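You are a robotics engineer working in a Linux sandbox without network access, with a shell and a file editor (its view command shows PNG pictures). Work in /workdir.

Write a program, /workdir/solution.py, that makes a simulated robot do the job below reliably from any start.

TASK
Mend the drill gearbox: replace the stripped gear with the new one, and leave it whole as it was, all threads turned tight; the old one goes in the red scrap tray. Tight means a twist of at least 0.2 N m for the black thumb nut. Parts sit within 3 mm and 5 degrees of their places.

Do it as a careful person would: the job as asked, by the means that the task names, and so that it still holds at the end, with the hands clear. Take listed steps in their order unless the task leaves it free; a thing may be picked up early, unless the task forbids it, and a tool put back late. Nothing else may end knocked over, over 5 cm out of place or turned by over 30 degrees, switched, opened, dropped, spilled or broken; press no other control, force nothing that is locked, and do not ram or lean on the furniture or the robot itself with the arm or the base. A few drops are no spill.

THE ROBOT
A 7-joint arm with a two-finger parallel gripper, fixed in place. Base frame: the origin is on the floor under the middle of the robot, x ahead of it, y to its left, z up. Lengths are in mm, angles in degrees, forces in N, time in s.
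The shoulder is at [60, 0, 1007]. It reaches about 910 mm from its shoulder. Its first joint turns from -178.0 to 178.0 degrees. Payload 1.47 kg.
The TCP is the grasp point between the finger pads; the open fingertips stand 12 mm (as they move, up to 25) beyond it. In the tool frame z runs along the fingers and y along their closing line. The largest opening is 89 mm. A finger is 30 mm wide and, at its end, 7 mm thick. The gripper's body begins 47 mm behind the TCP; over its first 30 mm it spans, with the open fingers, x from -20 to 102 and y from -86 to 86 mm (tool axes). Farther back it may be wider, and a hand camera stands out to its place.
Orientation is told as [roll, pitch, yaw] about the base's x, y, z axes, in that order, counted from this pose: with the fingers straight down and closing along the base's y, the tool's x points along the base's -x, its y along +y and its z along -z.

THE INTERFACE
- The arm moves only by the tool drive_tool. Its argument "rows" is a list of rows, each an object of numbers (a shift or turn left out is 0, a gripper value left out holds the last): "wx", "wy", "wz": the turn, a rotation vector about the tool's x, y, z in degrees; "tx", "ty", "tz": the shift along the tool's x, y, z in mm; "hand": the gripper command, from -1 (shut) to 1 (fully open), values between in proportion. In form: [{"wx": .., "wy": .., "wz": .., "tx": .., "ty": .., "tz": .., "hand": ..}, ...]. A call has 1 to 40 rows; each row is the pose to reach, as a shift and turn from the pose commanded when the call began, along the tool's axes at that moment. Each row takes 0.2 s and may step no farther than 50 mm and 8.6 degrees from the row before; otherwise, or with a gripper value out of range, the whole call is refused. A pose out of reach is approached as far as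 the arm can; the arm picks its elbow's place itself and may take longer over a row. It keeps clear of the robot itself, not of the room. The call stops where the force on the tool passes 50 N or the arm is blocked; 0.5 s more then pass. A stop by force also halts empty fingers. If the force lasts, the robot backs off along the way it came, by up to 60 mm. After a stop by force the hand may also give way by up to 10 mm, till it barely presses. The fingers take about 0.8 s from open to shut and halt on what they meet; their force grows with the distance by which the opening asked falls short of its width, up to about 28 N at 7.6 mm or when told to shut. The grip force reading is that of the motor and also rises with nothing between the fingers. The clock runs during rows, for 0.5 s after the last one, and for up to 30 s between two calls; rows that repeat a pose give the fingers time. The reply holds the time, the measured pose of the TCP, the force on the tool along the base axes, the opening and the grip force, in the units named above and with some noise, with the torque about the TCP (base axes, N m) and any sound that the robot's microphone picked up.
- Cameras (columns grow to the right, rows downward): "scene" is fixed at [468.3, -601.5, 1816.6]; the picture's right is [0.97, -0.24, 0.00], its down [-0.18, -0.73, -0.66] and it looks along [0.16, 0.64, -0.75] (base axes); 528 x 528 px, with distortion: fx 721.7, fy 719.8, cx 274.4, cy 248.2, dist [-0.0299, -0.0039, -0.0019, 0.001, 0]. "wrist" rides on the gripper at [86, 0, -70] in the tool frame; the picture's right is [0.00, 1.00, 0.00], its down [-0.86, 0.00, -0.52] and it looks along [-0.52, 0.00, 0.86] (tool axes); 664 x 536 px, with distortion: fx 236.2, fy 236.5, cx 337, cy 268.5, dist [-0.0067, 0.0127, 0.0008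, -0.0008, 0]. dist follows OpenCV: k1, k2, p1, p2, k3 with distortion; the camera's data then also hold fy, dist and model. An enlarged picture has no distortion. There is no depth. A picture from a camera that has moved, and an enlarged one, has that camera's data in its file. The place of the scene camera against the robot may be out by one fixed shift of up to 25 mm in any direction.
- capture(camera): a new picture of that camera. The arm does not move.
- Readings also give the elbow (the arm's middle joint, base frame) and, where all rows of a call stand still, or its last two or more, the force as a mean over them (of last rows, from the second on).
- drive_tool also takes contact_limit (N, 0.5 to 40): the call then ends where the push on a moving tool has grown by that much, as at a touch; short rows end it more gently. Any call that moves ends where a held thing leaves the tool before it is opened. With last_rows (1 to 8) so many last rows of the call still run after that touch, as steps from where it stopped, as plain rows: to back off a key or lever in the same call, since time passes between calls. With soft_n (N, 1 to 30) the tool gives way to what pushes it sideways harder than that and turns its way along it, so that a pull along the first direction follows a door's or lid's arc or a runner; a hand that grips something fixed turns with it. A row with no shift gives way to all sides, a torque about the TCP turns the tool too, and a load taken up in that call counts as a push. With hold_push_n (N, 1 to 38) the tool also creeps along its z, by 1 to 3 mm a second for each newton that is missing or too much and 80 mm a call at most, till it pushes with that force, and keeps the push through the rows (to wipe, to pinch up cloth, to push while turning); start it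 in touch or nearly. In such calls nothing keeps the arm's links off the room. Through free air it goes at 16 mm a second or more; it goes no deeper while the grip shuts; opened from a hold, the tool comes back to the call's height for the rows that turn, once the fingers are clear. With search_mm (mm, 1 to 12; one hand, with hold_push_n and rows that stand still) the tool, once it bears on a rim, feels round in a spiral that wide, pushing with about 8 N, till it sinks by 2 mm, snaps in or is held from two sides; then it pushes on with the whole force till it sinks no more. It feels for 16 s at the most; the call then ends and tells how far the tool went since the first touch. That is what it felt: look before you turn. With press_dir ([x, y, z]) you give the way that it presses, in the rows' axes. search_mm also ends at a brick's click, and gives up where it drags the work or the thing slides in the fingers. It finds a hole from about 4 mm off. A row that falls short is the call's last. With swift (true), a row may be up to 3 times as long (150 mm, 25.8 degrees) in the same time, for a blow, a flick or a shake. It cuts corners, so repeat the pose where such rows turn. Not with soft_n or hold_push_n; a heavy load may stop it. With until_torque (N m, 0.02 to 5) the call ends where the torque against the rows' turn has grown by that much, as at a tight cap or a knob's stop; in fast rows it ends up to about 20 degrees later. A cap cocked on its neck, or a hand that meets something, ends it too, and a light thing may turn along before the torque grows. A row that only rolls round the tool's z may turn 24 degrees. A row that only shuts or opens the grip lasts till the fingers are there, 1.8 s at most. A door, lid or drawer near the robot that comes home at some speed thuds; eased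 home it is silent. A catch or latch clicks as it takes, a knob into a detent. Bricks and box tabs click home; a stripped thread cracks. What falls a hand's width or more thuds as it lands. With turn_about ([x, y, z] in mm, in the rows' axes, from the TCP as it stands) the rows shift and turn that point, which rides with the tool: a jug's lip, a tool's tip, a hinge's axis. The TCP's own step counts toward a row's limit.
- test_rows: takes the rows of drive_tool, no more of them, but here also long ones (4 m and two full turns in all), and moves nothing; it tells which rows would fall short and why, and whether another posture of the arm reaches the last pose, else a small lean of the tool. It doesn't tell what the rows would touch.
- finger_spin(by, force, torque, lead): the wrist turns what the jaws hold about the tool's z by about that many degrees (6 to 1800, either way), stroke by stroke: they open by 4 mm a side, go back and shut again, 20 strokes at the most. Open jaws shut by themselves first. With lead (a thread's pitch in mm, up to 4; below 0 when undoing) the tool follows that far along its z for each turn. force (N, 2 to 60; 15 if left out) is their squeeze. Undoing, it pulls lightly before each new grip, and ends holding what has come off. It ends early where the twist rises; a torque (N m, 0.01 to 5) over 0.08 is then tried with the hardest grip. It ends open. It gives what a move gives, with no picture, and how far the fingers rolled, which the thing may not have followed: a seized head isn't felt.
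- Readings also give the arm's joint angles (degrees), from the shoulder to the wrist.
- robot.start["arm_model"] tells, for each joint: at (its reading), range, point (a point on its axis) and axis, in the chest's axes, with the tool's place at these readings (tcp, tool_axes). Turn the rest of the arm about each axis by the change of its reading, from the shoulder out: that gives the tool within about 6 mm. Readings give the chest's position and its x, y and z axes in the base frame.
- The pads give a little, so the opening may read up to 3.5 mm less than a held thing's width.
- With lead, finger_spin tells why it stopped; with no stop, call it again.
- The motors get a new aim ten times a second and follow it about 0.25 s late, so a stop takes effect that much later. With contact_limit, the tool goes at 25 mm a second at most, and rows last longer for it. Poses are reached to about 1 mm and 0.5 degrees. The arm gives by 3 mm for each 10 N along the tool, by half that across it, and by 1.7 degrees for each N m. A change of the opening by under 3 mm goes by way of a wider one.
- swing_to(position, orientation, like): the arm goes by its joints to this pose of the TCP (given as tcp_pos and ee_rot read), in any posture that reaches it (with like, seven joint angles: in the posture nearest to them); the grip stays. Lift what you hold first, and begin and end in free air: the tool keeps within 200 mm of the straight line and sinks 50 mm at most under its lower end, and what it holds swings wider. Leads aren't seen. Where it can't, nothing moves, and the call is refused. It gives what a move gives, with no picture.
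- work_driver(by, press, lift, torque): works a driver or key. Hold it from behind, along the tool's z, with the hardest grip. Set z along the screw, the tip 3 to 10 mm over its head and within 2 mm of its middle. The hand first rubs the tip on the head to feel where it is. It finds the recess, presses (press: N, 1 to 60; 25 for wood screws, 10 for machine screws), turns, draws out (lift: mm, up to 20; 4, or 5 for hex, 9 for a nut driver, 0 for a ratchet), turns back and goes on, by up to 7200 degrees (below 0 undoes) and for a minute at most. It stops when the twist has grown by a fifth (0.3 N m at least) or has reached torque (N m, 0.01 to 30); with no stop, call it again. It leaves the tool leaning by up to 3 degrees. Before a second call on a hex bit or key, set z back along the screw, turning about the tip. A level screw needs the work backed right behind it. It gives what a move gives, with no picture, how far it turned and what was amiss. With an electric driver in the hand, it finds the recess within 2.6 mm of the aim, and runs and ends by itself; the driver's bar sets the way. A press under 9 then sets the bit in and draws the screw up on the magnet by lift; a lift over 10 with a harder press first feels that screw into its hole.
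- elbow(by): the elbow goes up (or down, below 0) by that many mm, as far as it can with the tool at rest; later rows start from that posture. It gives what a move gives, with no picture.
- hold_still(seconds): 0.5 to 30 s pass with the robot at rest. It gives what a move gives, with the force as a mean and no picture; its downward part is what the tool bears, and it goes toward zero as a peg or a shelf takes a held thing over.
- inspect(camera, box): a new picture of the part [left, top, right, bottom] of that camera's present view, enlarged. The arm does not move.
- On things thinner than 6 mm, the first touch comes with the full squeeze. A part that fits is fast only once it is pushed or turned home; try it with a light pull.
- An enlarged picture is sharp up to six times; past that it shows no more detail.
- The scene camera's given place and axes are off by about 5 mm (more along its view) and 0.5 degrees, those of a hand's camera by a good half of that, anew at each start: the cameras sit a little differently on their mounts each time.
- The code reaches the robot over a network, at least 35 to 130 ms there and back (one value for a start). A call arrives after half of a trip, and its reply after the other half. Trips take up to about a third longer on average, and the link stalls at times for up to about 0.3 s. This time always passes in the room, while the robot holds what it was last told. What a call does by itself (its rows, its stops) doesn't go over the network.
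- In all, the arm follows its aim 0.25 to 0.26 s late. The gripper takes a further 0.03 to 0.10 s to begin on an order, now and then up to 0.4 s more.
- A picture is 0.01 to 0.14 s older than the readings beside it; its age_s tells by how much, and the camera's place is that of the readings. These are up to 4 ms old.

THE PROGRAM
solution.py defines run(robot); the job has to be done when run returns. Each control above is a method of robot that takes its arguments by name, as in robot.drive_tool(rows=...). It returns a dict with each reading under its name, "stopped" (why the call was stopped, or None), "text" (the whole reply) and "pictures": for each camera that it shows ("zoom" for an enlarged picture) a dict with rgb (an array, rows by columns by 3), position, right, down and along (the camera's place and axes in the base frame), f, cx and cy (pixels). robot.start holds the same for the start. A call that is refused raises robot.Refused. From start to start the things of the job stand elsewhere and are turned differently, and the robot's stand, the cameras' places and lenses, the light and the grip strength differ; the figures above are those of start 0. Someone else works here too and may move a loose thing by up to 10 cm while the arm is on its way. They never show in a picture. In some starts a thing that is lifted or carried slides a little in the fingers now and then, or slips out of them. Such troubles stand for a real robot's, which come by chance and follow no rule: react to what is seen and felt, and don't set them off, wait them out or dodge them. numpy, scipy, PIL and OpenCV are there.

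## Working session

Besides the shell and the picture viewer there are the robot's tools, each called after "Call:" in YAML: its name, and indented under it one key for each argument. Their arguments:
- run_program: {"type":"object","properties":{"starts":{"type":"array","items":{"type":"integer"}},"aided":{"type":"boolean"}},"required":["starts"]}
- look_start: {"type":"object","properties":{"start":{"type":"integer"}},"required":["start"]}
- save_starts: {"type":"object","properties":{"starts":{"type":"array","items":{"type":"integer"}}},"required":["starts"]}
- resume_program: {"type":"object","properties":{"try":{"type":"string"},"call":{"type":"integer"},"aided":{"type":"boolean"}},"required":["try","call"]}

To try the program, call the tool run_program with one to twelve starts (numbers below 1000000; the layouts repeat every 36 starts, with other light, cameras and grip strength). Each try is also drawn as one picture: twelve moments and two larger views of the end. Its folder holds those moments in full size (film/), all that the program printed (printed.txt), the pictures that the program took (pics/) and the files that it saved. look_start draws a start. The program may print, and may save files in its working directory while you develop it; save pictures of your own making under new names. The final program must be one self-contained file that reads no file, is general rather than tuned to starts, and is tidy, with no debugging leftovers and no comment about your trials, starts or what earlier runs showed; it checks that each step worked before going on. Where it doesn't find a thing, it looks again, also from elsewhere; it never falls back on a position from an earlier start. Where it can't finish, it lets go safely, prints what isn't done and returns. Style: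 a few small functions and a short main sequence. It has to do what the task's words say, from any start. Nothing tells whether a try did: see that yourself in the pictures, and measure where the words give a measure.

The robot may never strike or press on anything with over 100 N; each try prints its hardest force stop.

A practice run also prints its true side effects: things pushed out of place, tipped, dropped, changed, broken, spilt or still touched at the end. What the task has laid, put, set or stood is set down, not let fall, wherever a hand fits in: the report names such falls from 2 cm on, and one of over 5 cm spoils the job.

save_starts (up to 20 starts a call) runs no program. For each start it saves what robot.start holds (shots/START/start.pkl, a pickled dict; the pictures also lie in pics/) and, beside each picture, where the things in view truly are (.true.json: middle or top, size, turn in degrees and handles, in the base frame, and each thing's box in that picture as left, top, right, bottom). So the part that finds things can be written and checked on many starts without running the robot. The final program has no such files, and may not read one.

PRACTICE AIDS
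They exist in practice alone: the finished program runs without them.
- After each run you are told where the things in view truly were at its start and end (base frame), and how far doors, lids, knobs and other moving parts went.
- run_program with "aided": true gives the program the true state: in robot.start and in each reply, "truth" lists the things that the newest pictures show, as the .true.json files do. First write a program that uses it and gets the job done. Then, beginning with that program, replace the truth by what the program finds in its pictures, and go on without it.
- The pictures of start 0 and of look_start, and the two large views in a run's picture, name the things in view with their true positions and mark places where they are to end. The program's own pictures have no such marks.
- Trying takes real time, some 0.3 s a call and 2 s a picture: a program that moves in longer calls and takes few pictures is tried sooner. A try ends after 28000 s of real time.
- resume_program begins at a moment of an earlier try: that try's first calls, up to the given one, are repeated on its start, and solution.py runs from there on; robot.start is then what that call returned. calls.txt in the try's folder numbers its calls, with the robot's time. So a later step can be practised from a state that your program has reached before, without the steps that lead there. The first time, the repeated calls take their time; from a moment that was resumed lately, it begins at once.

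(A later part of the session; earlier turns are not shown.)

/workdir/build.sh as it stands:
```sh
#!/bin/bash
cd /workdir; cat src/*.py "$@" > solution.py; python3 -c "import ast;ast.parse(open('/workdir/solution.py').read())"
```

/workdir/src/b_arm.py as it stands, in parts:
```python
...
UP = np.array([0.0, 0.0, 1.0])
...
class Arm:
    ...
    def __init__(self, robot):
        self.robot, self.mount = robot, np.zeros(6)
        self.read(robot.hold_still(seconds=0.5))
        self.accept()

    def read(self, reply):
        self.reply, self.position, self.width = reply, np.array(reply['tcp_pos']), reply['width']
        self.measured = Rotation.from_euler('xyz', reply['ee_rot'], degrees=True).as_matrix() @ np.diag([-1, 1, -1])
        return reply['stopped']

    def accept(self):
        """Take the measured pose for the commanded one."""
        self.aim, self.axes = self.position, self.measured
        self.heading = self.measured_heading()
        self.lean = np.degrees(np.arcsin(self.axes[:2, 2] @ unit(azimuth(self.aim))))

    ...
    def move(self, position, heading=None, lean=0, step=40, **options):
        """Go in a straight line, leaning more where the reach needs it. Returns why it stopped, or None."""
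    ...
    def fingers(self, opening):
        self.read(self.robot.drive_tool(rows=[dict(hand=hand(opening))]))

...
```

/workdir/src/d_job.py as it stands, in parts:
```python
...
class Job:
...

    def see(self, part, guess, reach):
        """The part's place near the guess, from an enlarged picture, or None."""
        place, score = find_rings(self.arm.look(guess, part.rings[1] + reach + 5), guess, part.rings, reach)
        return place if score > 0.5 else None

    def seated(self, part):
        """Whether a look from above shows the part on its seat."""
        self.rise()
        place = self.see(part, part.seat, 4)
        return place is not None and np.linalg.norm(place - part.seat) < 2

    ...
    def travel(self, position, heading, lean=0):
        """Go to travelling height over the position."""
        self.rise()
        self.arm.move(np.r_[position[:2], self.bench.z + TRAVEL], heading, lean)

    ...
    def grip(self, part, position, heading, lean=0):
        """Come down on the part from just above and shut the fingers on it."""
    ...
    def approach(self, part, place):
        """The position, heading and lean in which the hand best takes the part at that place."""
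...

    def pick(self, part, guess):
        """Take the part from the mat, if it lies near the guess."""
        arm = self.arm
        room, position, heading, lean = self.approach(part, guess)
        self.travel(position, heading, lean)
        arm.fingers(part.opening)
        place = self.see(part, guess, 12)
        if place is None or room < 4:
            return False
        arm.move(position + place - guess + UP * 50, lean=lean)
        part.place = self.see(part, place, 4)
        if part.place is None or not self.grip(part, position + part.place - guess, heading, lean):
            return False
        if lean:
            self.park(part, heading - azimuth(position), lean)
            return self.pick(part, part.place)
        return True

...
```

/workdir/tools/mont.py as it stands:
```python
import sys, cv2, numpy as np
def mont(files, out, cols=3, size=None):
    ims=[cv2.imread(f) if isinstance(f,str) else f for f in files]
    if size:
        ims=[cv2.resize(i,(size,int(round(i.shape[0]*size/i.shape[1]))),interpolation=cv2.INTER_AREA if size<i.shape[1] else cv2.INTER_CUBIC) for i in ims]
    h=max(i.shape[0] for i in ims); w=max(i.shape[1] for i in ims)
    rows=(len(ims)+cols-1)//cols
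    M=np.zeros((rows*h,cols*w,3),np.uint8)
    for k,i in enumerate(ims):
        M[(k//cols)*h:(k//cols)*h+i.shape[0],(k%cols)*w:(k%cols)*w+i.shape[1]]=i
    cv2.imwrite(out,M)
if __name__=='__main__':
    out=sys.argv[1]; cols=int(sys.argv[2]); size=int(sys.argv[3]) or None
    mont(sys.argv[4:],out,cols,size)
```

View /workdir/view/m.png

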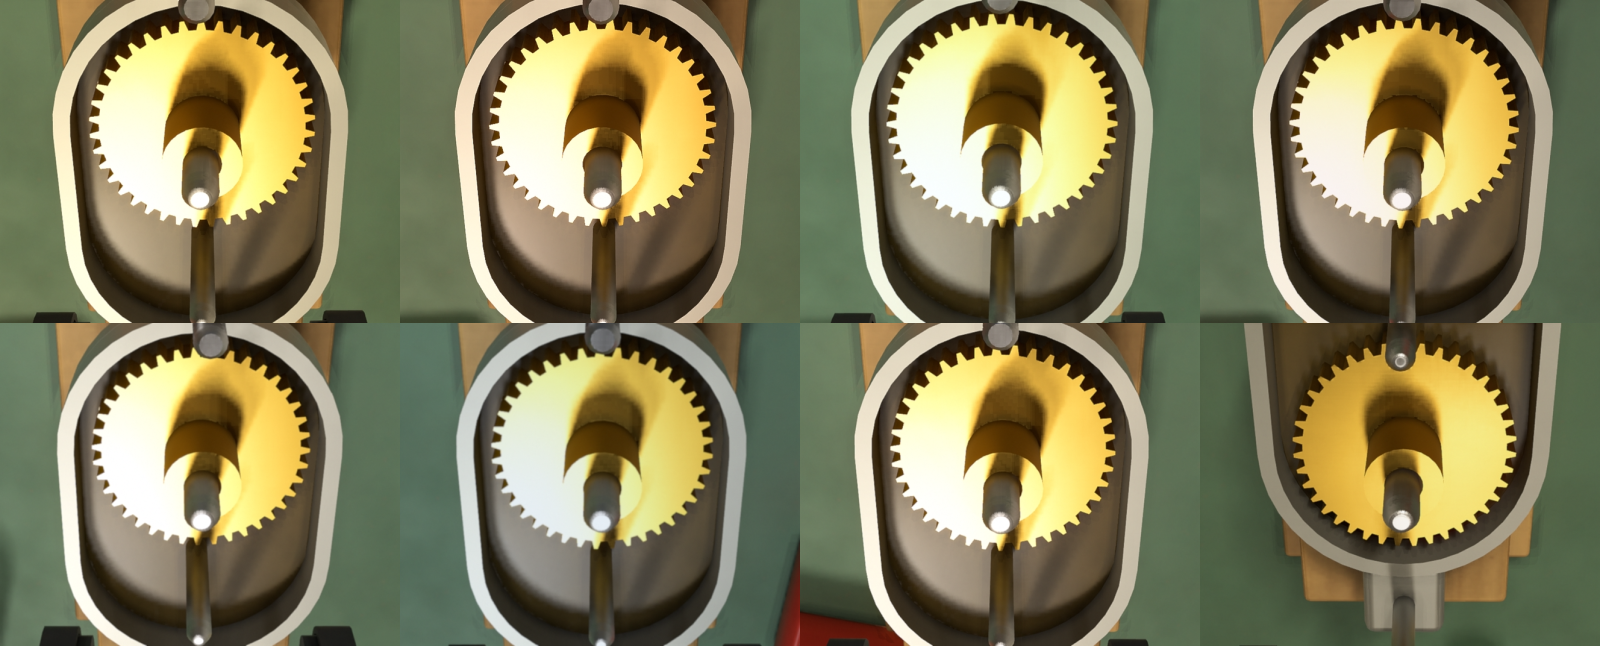

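```bash
cd /workdir; sed -n '150,172p;262,290p' runs/025_start12/log.txt | cut -c1-330; echo ======; sed -n '170,218p' runs/025_start13/log.txt | cut -c1-330
```

```text
  > take_out (., double gear) 
    #121 drive 8  t 237.2 p [713.3, 147.7, 945.9] r [0.1, 0.0, 177.7] F [0.3, 0.6, 0.9] Tz 0.01 w 29.9 q [4, 16] 
    #122 drive 13  t 240.4 p [614.5, 110.9, 944.6] r [0.1, 0.0, -90.0] F [0.4, 0.1, -0.5] Tz 0.0 w 29.9 q [20, -74] 
    #123 drive 1  t 241.7 p [615.0, 111.9, 945.1] r [0.1, 0.0, -90.1] F [0.1, 0.2, 0.1] Tz 0.01 w 27.7 q [20, -74] 
    > grip (., double gear, [615.22 111.74 865.78], 89.95) 
      #124 drive 3  t 242.9 p [615.8, 112.5, 883.2] r [0.1, 0.0, -90.1] F [-0.1, 0.3, -0.5] Tz 0.0 w 27.7 q [19, -72] 
      #125 drive 4 {'contact_limit': 6} t 244.2 p [615.2, 111.5, 865.4] r [0.1, 0.0, -90.1] F [0.9, 0.3, 0.2] Tz 0.01 w 27.7 q [19, -72] 
      #126 drive 1  t 245.4 p [615.2, 111.5, 865.6] r [0.1, 0.0, -90.1] F [0.7, 0.6, -0.1] Tz 0.01 w 16.3 q [19, -72] 
    < grip True
    #127 drive 7  t 247.4 p [615.5, 112.4, 905.4] r [0.1, 0.0, -90.1] F [0.0, 0.0, 0.2] Tz 0.01 w 0.1 q [20, -73] stopped in row 7: the held thing left the tool; the commanded pose is now t
  ! take_out Dropped()
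  #128 drive 2  t 248.4 p [615.4, 111.7, 944.7] r [0.1, 0.0, -90.1] F [-0.7, -0.2, -0.1] Tz -0.02 w 0.1 q [20, -74] 
  #129 drive 1  t 249.2 p [614.7, 111.0, 945.0] r [0.1, 0.0, -90.1] F [0.5, -0.4, -0.4] Tz 0.02 w 0.1 q [20, -74] 
  #130 drive 1  t 250.4 p [614.6, 111.0, 945.0] r [0.1, 0.0, -90.1] F [0.6, -0.6, 0.5] Tz 0.01 w 28.2 q [20, -74] 
  > seated (., double gear) 
    > see (., double gear, [615.22 111.74 856.28], 4) 
      #132 inspect [('new gear', [722.0, -45.0, 754.0], 170.0, 0), ('double gear', [615.0, 112.0, 837.0], -90.0, 0), ('gearbox cove', [499.0, 257.0, 768.0], -90.0, 0), ('black thumb ', [625.0, 284.0, 747.0], -139.0, 0), ('black thumb ', [616.0, -49.0, 747.0], 138.0, 0), ('stripped gea', [615.0, 146.0, 832.0], -90.0, 0)]
      = rings (., [615.22 111.74 856.28], (3.25, 8), 4) -> ([615.38 112.1  856.28], 0.68)
    < see [615.38 112.1  856.28]
  < seated True
  > take_out (., double gear) 
    #133 drive 1  t 252.4 p [614.6, 111.0, 945.0] r [0.1, 0.0, -90.1] F [0.0, 0.1, 0.5] Tz 0.03 w 28.2 q [20, -74] 
    #134 drive 1  t 253.2 p [614.6, 111.0, 945.0] r [0.1, 0.0, -90.1] F [-0.4, 0.2, 0.0] Tz 0.01 w 28.2 q [20, -74] 
        = rings (., [714.08  67.03 778.28], (3.25, 8), 12) -> ([716.63  65.25 778.28], 0.82)
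      < see [716.63  65.25 778.28]
      #185 drive 3  t 332.8 p [717.8, 65.0, 841.1] r [0.2, 0.3, -174.1] F [0.2, -0.4, 0.3] Tz 0.01 w 27.4 q [9, 4] 
      > see (., double gear, [716.63  65.25 778.28], 4) 
        #187 inspect [('new gear', [615.0, 146.0, 832.0], -35.0, 0), ('double gear', [716.0, 66.0, 759.0], -173.0, 0), ('nylon bush', [714.0, 148.0, 746.0], 178.0, 0), ('gearbox cove', [499.0, 257.0, 768.0], -90.0, 0), ('black thumb ', [625.0, 284.0, 747.0], -139.0, 0), ('black thumb ', [616.0, -49.0, 747.0], 138.0, 0), ('stripp
        = rings (., [716.63  65.25 778.28], (3.25, 8), 4) -> ([716.71  65.39 778.28], 0.75)
      < see [716.71  65.39 778.28]
      > grip (., double gear, [716.71  65.39 787.78], 5.85, 0) 
        #188 drive 2  t 335.8 p [717.0, 65.0, 808.7] r [0.2, 0.2, -174.1] F [-0.3, 0.0, 0.2] Tz 0.0 w 27.4 q [8, 4] 
        #189 drive 4 {'contact_limit': 6} t 337.2 p [717.3, 65.0, 789.3] r [0.2, 0.2, -174.1] F [0.0, 0.1, 0.3] Tz -0.03 w 27.4 q [8, 4] 
        #190 drive 1  t 338.4 p [717.2, 65.2, 789.4] r [0.2, 0.2, -174.1] F [0.2, 0.9, 0.0] Tz 0.02 w 16.1 q [8, 4] 
      < grip True
    < pick True
  > insert (., double gear, 89.95, 0.00) 
    #191 drive 7  t 340.5 p [716.5, 64.0, 936.6] r [-0.1, 0.1, -174.1] F [-0.6, 0.4, 0.1] Tz 0.01 w 0.5 q [11, 3] stopped in row 7: the held thing left the tool; the commanded pose is now t
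    #192 drive 12  t 343.5 p [614.3, 109.9, 945.8] r [0.1, 0.1, -90.2] F [-1.1, -0.2, -0.4] Tz -0.01 w 0.5 q [27, -72] 
    #193 drive 2  t 344.5 p [615.1, 112.1, 919.7] r [0.1, 0.0, -90.1] F [0.0, 0.0, -0.5] Tz -0.01 w 0.5 q [27, -71] 
  ! insert Dropped()
  > fetch (., double gear) 
    > survey (.) 
      #194 drive 2  t 345.5 p [615.6, 111.6, 945.3] r [0.1, 0.0, -90.1] F [0.0, -0.2, 0.0] Tz -0.01 w 0.5 q [27, -72] 
      #195 drive 13  t 348.7 p [615.3, 105.4, 986.2] r [0.0, 0.2, 176.1] F [-0.8, -0.1, 0.6] Tz 0.01 w 0.5 q [14, 18] 
      #196 drive 12  t 351.8 p [615.2, 100.5, 1024.3] r [0.0, -0.1, 89.7] F [0.2, -0.1, -0.7] Tz 0.01 w 0.5 q [4, 101] 
      #198 capture [('new gear', [615.0, 146.0, 832.0], -35.0, 0), ('double gear', [688.0, 48.0, 758.0], -117.0, 46), ('nylon bush', [714.0, 148.0, 746.0], 178.0, 0), ('gearbox cove', [499.0, 257.0, 768.0], -90.0, 0), ('black thumb ', [625.0, 284.0, 747.0], -139.0, 0), ('black thumb ', [616.0, -49.0, 747.0], 138.0, 0), ('strippe
      #199 drive 13  t 356.1 p [615.4, 129.7, 1024.7] r [0.0, 0.0, 179.9] F [-0.3, 0.2, -0.1] Tz 0.02 w 0.5 q [14, 16] 
      #201 capture [('new gear', [615.0, 146.0, 832.0], -35.0, 0), ('double gear', [688.0, 48.0, 758.0], -117.0, 46), ('nylon bush', [714.0, 148.0, 746.0], 178.0, 0), ('gearbox cove', [499.0, 257.0, 768.0], -90.0, 0), ('black thumb ', [625.0, 284.0, 747.0], -139.0, 0), ('black thumb ', [616.0, -49.0, 747.0], 138.0, 0), ('strippe
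      #202 drive 13  t 360.5 p [615.1, 158.8, 1024.1] r [0.3, 0.1, -90.0] F [-0.2, 0.3, 0.8] Tz 0.02 w 0.5 q [30, -67] 
      #204 capture [('new gear', [615.0, 146.0, 832.0], -35.0, 0), ('double gear', [688.0, 48.0, 758.0], -117.0, 46), ('nylon bush', [714.0, 148.0, 746.0], 178.0, 0), ('gearbox cove', [499.0, 257.0, 768.0], -90.0, 0), ('black thumb ', [625.0, 284.0, 747.0], -139.0, 0), ('black thumb ', [616.0, -49.0, 747.0], 138.0, 0), ('strippe
    > pick (., double gear, [ 617.79 -253.88  778.28]) 
======
> remove (., stripped gear, <bound method Job.take_out of <<run_path>.Job object at 0x7f, <bound method Job.scrap of <<run_path>.Job object at 0x7f9b1) 
  > take_out (., stripped gear) 
    #134 drive 7  t 248.7 p [320.2, 370.3, 947.0] r [0.2, 0.1, -50.2] F [-0.6, -1.0, 0.0] Tz 0.01 w 28.2 q [35, -76] 
    #135 drive 4  t 250.2 p [367.7, 504.2, 945.3] r [-0.1, -0.2, -44.8] F [0.0, -0.2, 0.5] Tz -0.01 w 28.2 q [35, -66] 
    #136 drive 1  t 251.4 p [367.7, 504.3, 945.6] r [0.0, -0.2, -44.8] F [0.4, -0.4, -0.6] Tz 0.01 w 30.4 q [35, -66] 
    > grip (., stripped gear, [366.98 502.86 855.96], 135.04) 
      #137 drive 3  t 252.6 p [366.4, 504.4, 873.7] r [0.0, -0.2, -44.8] F [-0.1, 0.3, -0.1] Tz -0.03 w 30.4 q [33, -64] 
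      #138 drive 4 {'contact_limit': 6} t 253.9 p [366.8, 503.6, 856.0] r [0.0, 0.0, -44.8] F [0.2, 0.3, 0.7] Tz 0.0 w 30.4 q [33, -64] 
      #139 drive 1  t 255.1 p [366.8, 503.6, 856.1] r [0.1, 0.0, -44.8] F [-0.2, 0.3, 0.6] Tz 0.02 w 18.4 q [33, -64] 
    < grip True
    #140 drive 7  t 257.2 p [365.1, 502.7, 901.9] r [0.0, 0.0, -44.8] F [0.0, -0.8, 0.8] Tz 0.0 w 0.0 q [34, -65] stopped in row 7: the held thing left the tool; the commanded pose is now t
  ! take_out Dropped()
  #141 drive 2  t 258.2 p [364.9, 503.0, 945.2] r [0.0, 0.0, -44.8] F [0.0, 0.6, -1.0] Tz 0.02 w 0.0 q [35, -66] 
  #142 drive 1  t 258.9 p [366.5, 502.8, 945.7] r [0.0, 0.0, -44.8] F [0.1, 0.8, 0.1] Tz 0.01 w 0.0 q [35, -66] 
  #143 drive 1  t 260.1 p [366.8, 502.7, 945.7] r [0.0, 0.0, -44.8] F [-0.1, -0.5, 0.1] Tz -0.02 w 30.1 q [35, -66] 
  > seated (., stripped gear) 
    > see (., stripped gear, [366.98 502.86 846.46], 4) 
      #145 inspect [('new gear', [319.0, 637.0, 754.0], 146.0, 0), ('gearbox cove', [213.0, 491.0, 768.0], -32.0, 0), ('black thumb ', [239.0, 569.0, 747.0], -78.0, 0), ('black thumb ', [506.0, 403.0, 747.0], 111.0, 0), ('stripped gea', [367.0, 503.0, 832.0], -48.0, 0)]
      = rings (., [366.98 502.86 846.46], (4.25, 9), 4) -> ([366.88 502.55 846.46], 0.55)
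    < see [366.88 502.55 846.46]
  < seated True
  > take_out (., stripped gear) 
    #146 drive 1  t 262.0 p [366.8, 502.7, 945.7] r [0.0, 0.0, -44.8] F [-0.2, 0.3, 0.0] Tz 0.02 w 30.1 q [35, -66] 
    #147 drive 1  t 262.7 p [366.8, 502.7, 945.7] r [0.0, 0.0, -44.8] F [0.6, 0.5, 0.9] Tz 0.03 w 30.1 q [35, -66] 
    > grip (., stripped gear, [366.98 502.86 855.96], 135.04) 
      #148 drive 3  t 263.9 p [368.1, 504.6, 873.9] r [0.0, 0.0, -44.8] F [-0.2, 0.1, 0.0] Tz 0.02 w 30.1 q [33, -64] 
      #149 drive 4 {'contact_limit': 6} t 265.2 p [367.9, 503.6, 855.4] r [0.0, 0.0, -44.8] F [0.5, -0.8, -0.6] Tz -0.01 w 30.1 q [33, -64] 
      #150 drive 1  t 266.2 p [367.3, 503.2, 855.4] r [-0.1, 0.0, -44.8] F [-1.0, -1.4, 0.3] Tz 0.01 w 18.1 q [33, -64] 
    < grip True
    #151 drive 7  t 268.1 p [367.6, 504.1, 904.1] r [0.0, 0.0, -44.8] F [0.1, 0.7, -2.2] Tz 0.01 w 18.1 q [34, -65] 
  > scrap (., stripped gear) 
    = best_pose (., [[433.82 287.96 781.96]], <(457, 3)>, <(19,)>, 0, <(301, 301)>) -> (32.37, [433.82 287.96 781.96], 37.61)
    #152 drive 2  t 269.3 p [368.4, 503.5, 945.4] r [0.0, 0.0, -44.8] F [-0.4, -0.2, -0.1] Tz 0.02 w 8.0 q [35, -66] 
    #153 drive 13  t 270.3 p [375.7, 487.9, 946.1] r [0.2, -0.1, -52.4] F [0.9, 0.1, 0.8] Tz 0.01 w 0.0 q [34, -61] stopped in row 3: the held thing left the tool; the commanded pose is now t
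    #155 capture [('new gear', [319.0, 637.0, 754.0], 146.0, 0), ('double gear', [321.0, 371.0, 759.0], -50.0, 0), ('nylon bush', [284.0, 409.0, 746.0], -59.0, 0), ('gearbox cove', [213.0, 491.0, 768.0], -32.0, 0), ('black thumb ', [239.0, 569.0, 747.0], -78.0, 0), ('black thumb ', [506.0, 403.0, 747.0], 111.0, 0), ('stripped ge
    > lower (., stripped gear, [435.94 285.84 772.46], 37.61, 0) 
      #156 drive 12  t 274.4 p [435.3, 287.3, 944.8] r [-0.1, 0.0, -142.2] F [0.6, -0.7, -0.2] Tz 0.02 w 0.0 q [20, 0] 
    ! lower Dropped()
  ! scrap Dropped()
  #157 drive 13  t 277.6 p [364.6, 501.5, 945.0] r [-0.2, 0.0, -44.4] F [0.4, -0.8, -0.2] Tz -0.01 w 0.0 q [35, -67] 
  #158 drive 1  t 278.7 p [364.7, 501.5, 944.8] r [-0.2, 0.0, -44.4] F [-0.6, 0.1, 0.0] Tz 0.04 w 29.9 q [35, -67] 
  > seated (., stripped gear) 
    > see (., stripped gear, [366.98 502.86 846.46], 4) 
      #160 inspect [('new gear', [319.0, 637.0, 754.0], 146.0, 0), ('double gear', [321.0, 371.0, 759.0], -50.0, 0), ('nylon bush', [284.0, 409.0, 746.0], -59.0, 0), ('gearbox cove', [213.0, 491.0, 768.0], -32.0, 0), ('black thumb ', [239.0, 569.0, 747.0], -78.0, 0), ('black thumb ', [506.0, 403.0, 747.0], 111.0, 0), ('stripped 
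      = rings (., [366.98 502.86 846.46], (4.25, 9), 4) -> ([368.3  501.85 846.46], 0.28)
  < seated False
  > fetch (., stripped gear) 
    > survey (.) 
      #161 drive 13  t 283.0 p [382.8, 486.5, 986.6] r [-0.3, -0.2, -138.2] F [-0.4, -0.2, -0.5] Tz -0.02 w 29.9 q [21, 20] 
```

```bash
cd /workdir && ls runs/025_start12/pics/*.png | tail -30 | xargs -n1 basename | tr '\n' ' '; echo; ls runs/025_start13/pics/*.png | tail -30 | xargs -n1 basename| tr '\n' ' '; for s in 10 11; do echo == $s; sed -n '/> scrap/,/> insert/p' runs/025_start$s/log.txt | grep -v -E "drive|best_pose|> approach" | cut -c1-250 | head -70; done
```

```text
039_zoom.png 136_zoom.png 138_zoom.png 164_zoom.png 188_wrist.png 198_zoom.png 201_zoom.png 210_zoom.png 216_zoom.png 221_zoom.png 224_zoom.png 236_wrist.png 239_wrist.png 242_wrist.png 247_zoom.png 251_zoom.png 254_zoom.png 259_zoom.png 262_wrist.png 266_wrist.png 269_wrist.png 273_zoom.png 277_zoom.png 281_zoom.png 285_wrist.png 288_wrist.png 291_wrist.png 295_zoom.png 299_zoom.png 304_zoom.png 
019_zoom.png 023_wrist.png 025_zoom.png 028_zoom.png 032_zoom.png 036_zoom.png 039_zoom.png 137_zoom.png 139_zoom.png 178_zoom.png 189_wrist.png 194_zoom.png 199_wrist.png 202_wrist.png 205_wrist.png 211_zoom.png 215_zoom.png 219_zoom.png 223_wrist.png 226_wrist.png 229_wrist.png 235_zoom.png 239_zoom.png 243_zoom.png 246_wrist.png 250_wrist.png 253_wrist.png 258_zoom.png 262_zoom.png 267_zoom.png == 10
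  > scrap (., stripped gear) 
    #145 capture [('new gear', [644.0, -193.0, 754.0], -59.0, 0), ('double gear', [591.0, -139.0, 759.0], -45.0, 0), ('nylon bush', [439.0, -329.0, 746.0], -71.0, 0), ('gearbox cove', [439.0, -212.0, 768.0], -74.0, 0), ('black thumb ', [537.0, -166.0
    > lower (., stripped gear, [ 463.46 -496.59  772.88], -51.24, 0) 
    < lower True
> fit (., new gear, -89.89) 
  > fetch (., new gear) 
    > pick (., new gear, [ 642.89 -190.26  768.88]) 
      < approach (21.00, [ 642.89 -190.26  778.38], 41.92, 0)
      > see (., new gear, [ 642.89 -190.26  768.88], 12) 
        #154 inspect [('new gear', [644.0, -193.0, 754.0], -59.0, 0), ('double gear', [591.0, -139.0, 759.0], -45.0, 0), ('nylon bush', [439.0, -329.0, 746.0], -71.0, 0), ('gearbox cove', [439.0, -212.0, 768.0], -74.0, 0), ('black thumb ', [537.0, -1
        = rings (., [ 642.89 -190.26  768.88], (4.25, 9), 12) -> ([ 643.66 -193.01  768.88], 0.78)
      < see [ 643.66 -193.01  768.88]
      > see (., new gear, [ 643.66 -193.01  768.88], 4) 
        #157 inspect [('new gear', [644.0, -193.0, 754.0], -59.0, 0), ('double gear', [591.0, -139.0, 759.0], -45.0, 0), ('nylon bush', [439.0, -329.0, 746.0], -71.0, 0), ('gearbox cove', [439.0, -212.0, 768.0], -74.0, 0), ('black thumb ', [537.0, -1
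        = rings (., [ 643.66 -193.01  768.88], (4.25, 9), 4) -> ([ 643.92 -192.57  768.88], 0.86)
      < see [ 643.92 -192.57  768.88]
      > grip (., new gear, [ 643.92 -192.57  778.38], 41.92, 0) 
      < grip False
    < pick False
    > survey (.) 
      #165 capture [('new gear', [676.0, -148.0, 754.0], -58.0, 0), ('double gear', [591.0, -139.0, 759.0], -45.0, 0), ('nylon bush', [439.0, -329.0, 746.0], -71.0, 0), ('gearbox cove', [439.0, -212.0, 768.0], -74.0, 0), ('black thumb ', [537.0, -166
      #168 capture [('new gear', [676.0, -148.0, 754.0], -58.0, 0), ('double gear', [591.0, -139.0, 759.0], -45.0, 0), ('nylon bush', [439.0, -329.0, 746.0], -71.0, 0), ('gearbox cove', [439.0, -212.0, 768.0], -74.0, 0), ('black thumb ', [537.0, -166
      #171 capture [('new gear', [676.0, -148.0, 754.0], -58.0, 0), ('double gear', [591.0, -139.0, 759.0], -45.0, 0), ('nylon bush', [439.0, -329.0, 746.0], -71.0, 0), ('gearbox cove', [439.0, -212.0, 768.0], -74.0, 0), ('black thumb ', [537.0, -166
    > pick (., new gear, [ 675.8  -145.19  768.88]) 
      < approach (12.00, [ 675.8  -145.19  778.38], -148.27, 0)
      > see (., new gear, [ 675.8  -145.19  768.88], 12) 
        #176 inspect [('new gear', [676.0, -148.0, 754.0], -58.0, 0), ('double gear', [591.0, -139.0, 759.0], -45.0, 0), ('nylon bush', [439.0, -329.0, 746.0], -71.0, 0), ('gearbox cove', [439.0, -212.0, 768.0], -74.0, 0), ('black thumb ', [537.0, -1
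        = rings (., [ 675.8  -145.19  768.88], (4.25, 9), 12) -> ([ 676.53 -148.01  768.88], 0.92)
      < see [ 676.53 -148.01  768.88]
      > see (., new gear, [ 676.53 -148.01  768.88], 4) 
        #179 inspect [('new gear', [676.0, -148.0, 754.0], -58.0, 0), ('double gear', [591.0, -139.0, 759.0], -45.0, 0), ('nylon bush', [439.0, -329.0, 746.0], -71.0, 0), ('gearbox cove', [439.0, -212.0, 768.0], -74.0, 0), ('black thumb ', [537.0, -1
        = rings (., [ 676.53 -148.01  768.88], (4.25, 9), 4) -> ([ 676.25 -148.21  768.88], 0.79)
      < see [ 676.25 -148.21  768.88]
      > grip (., new gear, [ 676.25 -148.21  778.38], -148.27, 0) 
      < grip True
    < pick True
  > insert (., new gear, -89.89, 0.00) 
== 11
  > scrap (., stripped gear) 
    #144 capture [('new gear', [588.0, -2.0, 754.0], -150.0, 0), ('double gear', [438.0, 158.0, 759.0], -112.0, 0), ('nylon bush', [456.0, 212.0, 746.0], -17.0, 0), ('gearbox cove', [456.0, 365.0, 768.0], -92.0, 0), ('black thumb ', [591.0, 381.0, 74
    > lower (., stripped gear, [463.06  49.9  772.75], 6.64, 0) 
    < lower True
> fit (., new gear, 90.12) 
  > fetch (., new gear) 
    > pick (., new gear, [589.17  -6.84 768.75]) 
      < approach (6.00, [589.17  -6.84 778.25], 74.26, 0)
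      > see (., new gear, [589.17  -6.84 768.75], 12) 
        #153 inspect [('new gear', [588.0, -2.0, 754.0], -150.0, 0), ('double gear', [438.0, 158.0, 759.0], -112.0, 0), ('nylon bush', [456.0, 212.0, 746.0], -17.0, 0), ('gearbox cove', [456.0, 365.0, 768.0], -92.0, 0), ('black thumb ', [591.0, 381.0
        = rings (., [589.17  -6.84 768.75], (4.25, 9), 12) -> ([587.73  -1.7  768.75], 0.68)
      < see [587.73  -1.7  768.75]
      > see (., new gear, [587.73  -1.7  768.75], 4) 
        #156 inspect [('new gear', [588.0, -2.0, 754.0], -150.0, 0), ('double gear', [438.0, 158.0, 759.0], -112.0, 0), ('nylon bush', [456.0, 212.0, 746.0], -17.0, 0), ('gearbox cove', [456.0, 365.0, 768.0], -92.0, 0), ('black thumb ', [591.0, 381.0
        = rings (., [587.73  -1.7  768.75], (4.25, 9), 4) -> ([588.11  -1.53 768.75], 0.71)
      < see [588.11  -1.53 768.75]
      > grip (., new gear, [588.11  -1.53 778.25], 74.26, 0) 
      < grip False
    < pick False
    > survey (.) 
      #164 capture [('new gear', [552.0, -44.0, 754.0], -161.0, 0), ('double gear', [438.0, 158.0, 759.0], -112.0, 0), ('nylon bush', [456.0, 212.0, 746.0], -17.0, 0), ('gearbox cove', [456.0, 365.0, 768.0], -92.0, 0), ('black thumb ', [591.0, 381.0,
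      #167 capture [('new gear', [552.0, -44.0, 754.0], -161.0, 0), ('double gear', [438.0, 158.0, 759.0], -112.0, 0), ('nylon bush', [456.0, 212.0, 746.0], -17.0, 0), ('gearbox cove', [456.0, 365.0, 768.0], -92.0, 0), ('black thumb ', [591.0, 381.0,
      #170 capture [('new gear', [552.0, -44.0, 754.0], -161.0, 0), ('double gear', [438.0, 158.0, 759.0], -112.0, 0), ('nylon bush', [456.0, 212.0, 746.0], -17.0, 0), ('gearbox cove', [456.0, 365.0, 768.0], -92.0, 0), ('black thumb ', [591.0, 381.0,
    > pick (., new gear, [550.27 -51.92 768.75]) 
      < approach (3.00, [550.27 -51.92 778.25], -6.04, 0)
      > see (., new gear, [550.27 -51.92 768.75], 12) 
        #174 inspect [('new gear', [552.0, -44.0, 754.0], -161.0, 0), ('double gear', [438.0, 158.0, 759.0], -112.0, 0), ('nylon bush', [456.0, 212.0, 746.0], -17.0, 0), ('gearbox cove', [456.0, 365.0, 768.0], -92.0, 0), ('black thumb ', [591.0, 381.
        = rings (., [550.27 -51.92 768.75], (4.25, 9), 12) -> ([552.09 -44.47 768.75], 0.79)
      < see [552.09 -44.47 768.75]
    < pick False
    > pick (., new gear, [342.21 463.66 768.75]) 
      < approach (0.00, [342.21 463.66 778.25], 58.67, 0)
      > see (., new gear, [342.21 463.66 768.75], 12) 
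        #178 inspect [('new gear', [552.0, -44.0, 754.0], -161.0, 0), ('double gear', [438.0, 158.0, 759.0], -112.0, 0), ('nylon bush', [456.0, 212.0, 746.0], -17.0, 0), ('gearbox cove', [456.0, 365.0, 768.0], -92.0, 0), ('black thumb ', [591.0, 381.
        = rings (., [342.21 463.66 768.75], (4.25, 9), 12) -> ([333.9  453.99 768.75], 0.15)
    < pick False
    > survey (.) 
      #181 capture [('new gear', [552.0, -44.0, 754.0], -161.0, 0), ('double gear', [438.0, 158.0, 759.0], -112.0, 0), ('nylon bush', [456.0, 212.0, 746.0], -17.0, 0), ('gearbox cove', [456.0, 365.0, 768.0], -92.0, 0), ('black thumb ', [591.0, 381.0,
      #184 capture [('new gear', [552.0, -44.0, 754.0], -161.0, 0), ('double gear', [438.0, 158.0, 759.0], -112.0, 0), ('nylon bush', [456.0, 212.0, 746.0], -17.0, 0), ('gearbox cove', [456.0, 365.0, 768.0], -92.0, 0), ('black thumb ', [591.0, 381.0,
      #187 capture [('new gear', [552.0, -44.0, 754.0], -161.0, 0), ('double gear', [438.0, 158.0, 759.0], -112.0, 0), ('nylon bush', [456.0, 212.0, 746.0], -17.0, 0), ('gearbox cove', [456.0, 365.0, 768.0], -92.0, 0), ('black thumb ', [591.0, 381.0,
    > pick (., new gear, [550.27 -54.92 768.75]) 
      < approach (3.00, [550.27 -54.92 778.25], -66.39, 0)
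      > see (., new gear, [550.27 -54.92 768.75], 12) 
        #191 inspect [('new gear', [552.0, -44.0, 754.0], -161.0, 0), ('double gear', [438.0, 158.0, 759.0], -112.0, 0), ('nylon bush', [456.0, 212.0, 746.0], -17.0, 0), ('gearbox cove', [456.0, 365.0, 768.0], -92.0, 0), ('black thumb ', [591.0, 381.
        = rings (., [550.27 -54.92 768.75], (4.25, 9), 12) -> ([552.24 -44.26 768.75], 0.75)
      < see [552.24 -44.26 768.75]
    < pick False
    > pick (., new gear, [342.21 463.66 768.75]) 
      < approach (0.00, [342.21 463.66 778.25], 58.67, 0)
      > see (., new gear, [342.21 463.66 768.75], 12) 
        #195 inspect [('new gear', [552.0, -44.0, 754.0], -161.0, 0), ('double gear', [438.0, 158.0, 759.0], -112.0, 0), ('nylon bush', [456.0, 212.0, 746.0], -17.0, 0), ('gearbox cove', [456.0, 365.0, 768.0], -92.0, 0), ('black thumb ', [591.0, 381.
        = rings (., [342.21 463.66 768.75], (4.25, 9), 12) -> ([333.72 453.97 768.75], 0.14)
    < pick False
    > survey (.) 
      #198 capture [('new gear', [552.0, -44.0, 754.0], -161.0, 0), ('double gear', [438.0, 158.0, 759.0], -112.0, 0), ('nylon bush', [456.0, 212.0, 746.0], -17.0, 0), ('gearbox cove', [456.0, 365.0, 768.0], -92.0, 0), ('black thumb ', [591.0, 381.0,
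      #201 capture [('new gear', [552.0, -44.0, 754.0], -161.0, 0), ('double gear', [438.0, 158.0, 759.0], -112.0, 0), ('nylon bush', [456.0, 212.0, 746.0], -17.0, 0), ('gearbox cove', [456.0, 365.0, 768.0], -92.0, 0), ('black thumb ', [591.0, 381.0,
      #204 capture [('new gear', [552.0, -44.0, 754.0], -161.0, 0), ('double gear', [438.0, 158.0, 759.0], -112.0, 0), ('nylon bush', [456.0, 212.0, 746.0], -17.0, 0), ('gearbox cove', [456.0, 365.0, 768.0], -92.0, 0), ('black thumb ', [591.0, 381.0,
    > pick (., new gear, [553.25 -45.91 768.75]) 
      < approach (6.00, [553.25 -45.91 778.25], -35.32, 0)
      > see (., new gear, [553.25 -45.91 768.75], 12) 
        #208 inspect [('new gear', [552.0, -44.0, 754.0], -161.0, 0), ('double gear', [438.0, 158.0, 759.0], -112.0, 0), ('nylon bush', [456.0, 212.0, 746.0], -17.0, 0), ('gearbox cove', [456.0, 365.0, 768.0], -92.0, 0), ('black thumb ', [591.0, 381.
        = rings (., [553.25 -45.91 768.75], (4.25, 9), 12) -> ([552.02 -44.42 768.75], 0.77)
      < see [552.02 -44.42 768.75]
      > see (., new gear, [552.02 -44.42 768.75], 4) 
        #211 inspect [('new gear', [552.0, -44.0, 754.0], -161.0, 0), ('double gear', [438.0, 158.0, 759.0], -112.0, 0), ('nylon bush', [456.0, 212.0, 746.0], -17.0, 0), ('gearbox cove', [456.0, 365.0, 768.0], -92.0, 0), ('black thumb ', [591.0, 381.
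        = rings (., [552.02 -44.42 768.75], (4.25, 9), 4) -> ([552.17 -44.25 768.75], 0.79)
      < see [552.17 -44.25 768.75]
      > grip (., new gear, [552.17 -44.25 778.25], -35.32, 0) 
      < grip True
    < pick True
```

```bash
cd /workdir && grep "#160 inspect" runs/025_start13/log.txt | cut -c300-; python3 tools/mont.py view/m.png 3 530 runs/025_start13/pics/{178_zoom,194_zoom,199_wrist,202_wrist}.png $(ls runs/025_start12/pics/*wrist.png | tail -3 | head -2)
```

```text
 747.0], 111.0, 0), ('stripped gea', [393.0, 490.0, 841.0], -155.0, 108)]
```

View /workdir/view/m.png

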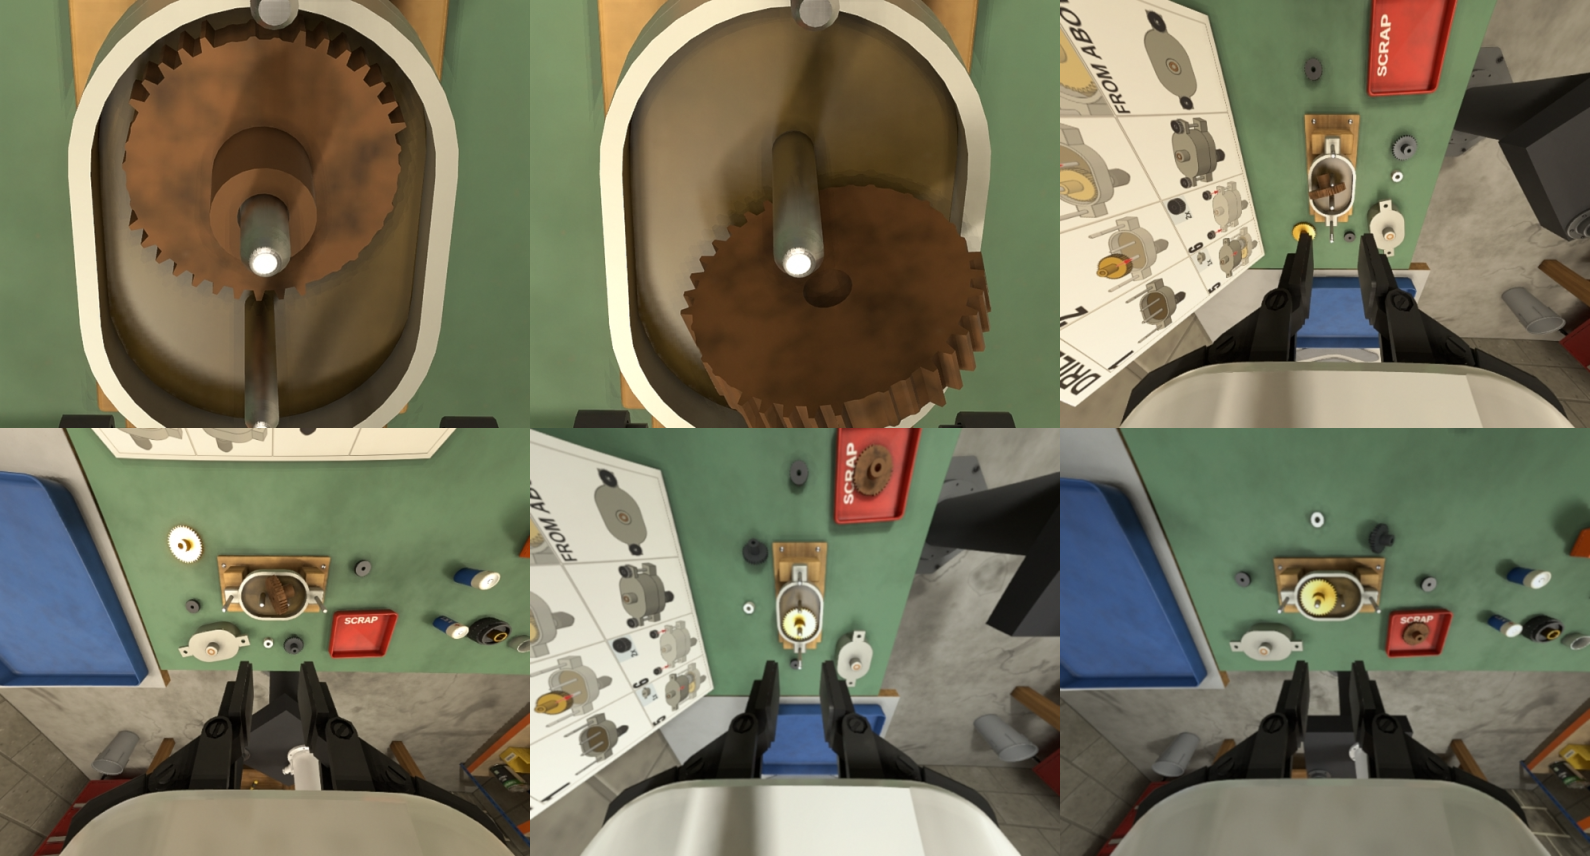

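```bash
cd /workdir
python3 - <<'EOF'
p='/workdir/src/b_arm.py'; s=open(p).read()
s=s.replace('''            else:
                self.accept()
                return stopped
''','''            else:
                self.accept()
                if 'left the tool' in stopped:
                    raise Dropped
                return stopped
''')
open(p,'w').write(s)
p='/workdir/src/d_job.py'; s=open(p).read()
s=s.replace('''    def see(self, part, guess, reach):''','''    def see(self, part, guess, reach, least=0.5):''').replace("return place if score > 0.5 else None","return place if score > least else None")
s=s.replace('''        place = self.see(part, part.seat, 4)
        return place is not None and np.linalg.norm(place - part.seat) < 2''','''        place = self.see(part, part.seat, 4, 0.36)
        return place is not None and np.linalg.norm(place - part.seat) < 2''')
a=s.index("    def pick("); b=s.index("        if lean:\n            self.park")
s=s[:a]+'''    def pick(self, part, guess):
        """Take the part from the mat, if it lies near the guess."""
        arm = self.arm
        self.travel(*self.approach(part, guess)[1:])
        arm.fingers(part.opening)
        place = self.see(part, guess, 12)
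        if place is None:
            return False
        room, position, heading, lean = self.approach(part, place)
        if room == 0:
            return False
        self.travel(position, heading, lean)
        arm.move(position + UP * 50, lean=lean)
        part.place = self.see(part, place, 4)
        if part.place is None or not self.grip(part, position + part.place - place, heading, lean):
            return False
'''+s[b:]
open(p,'w').write(s)
EOF
./build.sh dev/dbg.py; cat > tools/ev.sh <<'EOF'
#!/bin/bash
# events in a run: tools/ev.sh 026
for d in /workdir/runs/$1_start*; do echo "== $(basename $d): $(cat $d/printed.txt | head -3 | tr '\n' ' ' | cut -c1-150)"; grep -n -E "^ *! |left the tool|thud|> survey|blocked|passed its|False|hold_push|out of" $d/log.txt | sed -e 's/; the commanded.*//' -e 's/ r \[.*\] F/ F/' -e 's/  */ /g' | cut -c1-${2:-170} | head -${3:-14}; done
EOF
chmod +x tools/ev.sh
```

```text
(no output)
```

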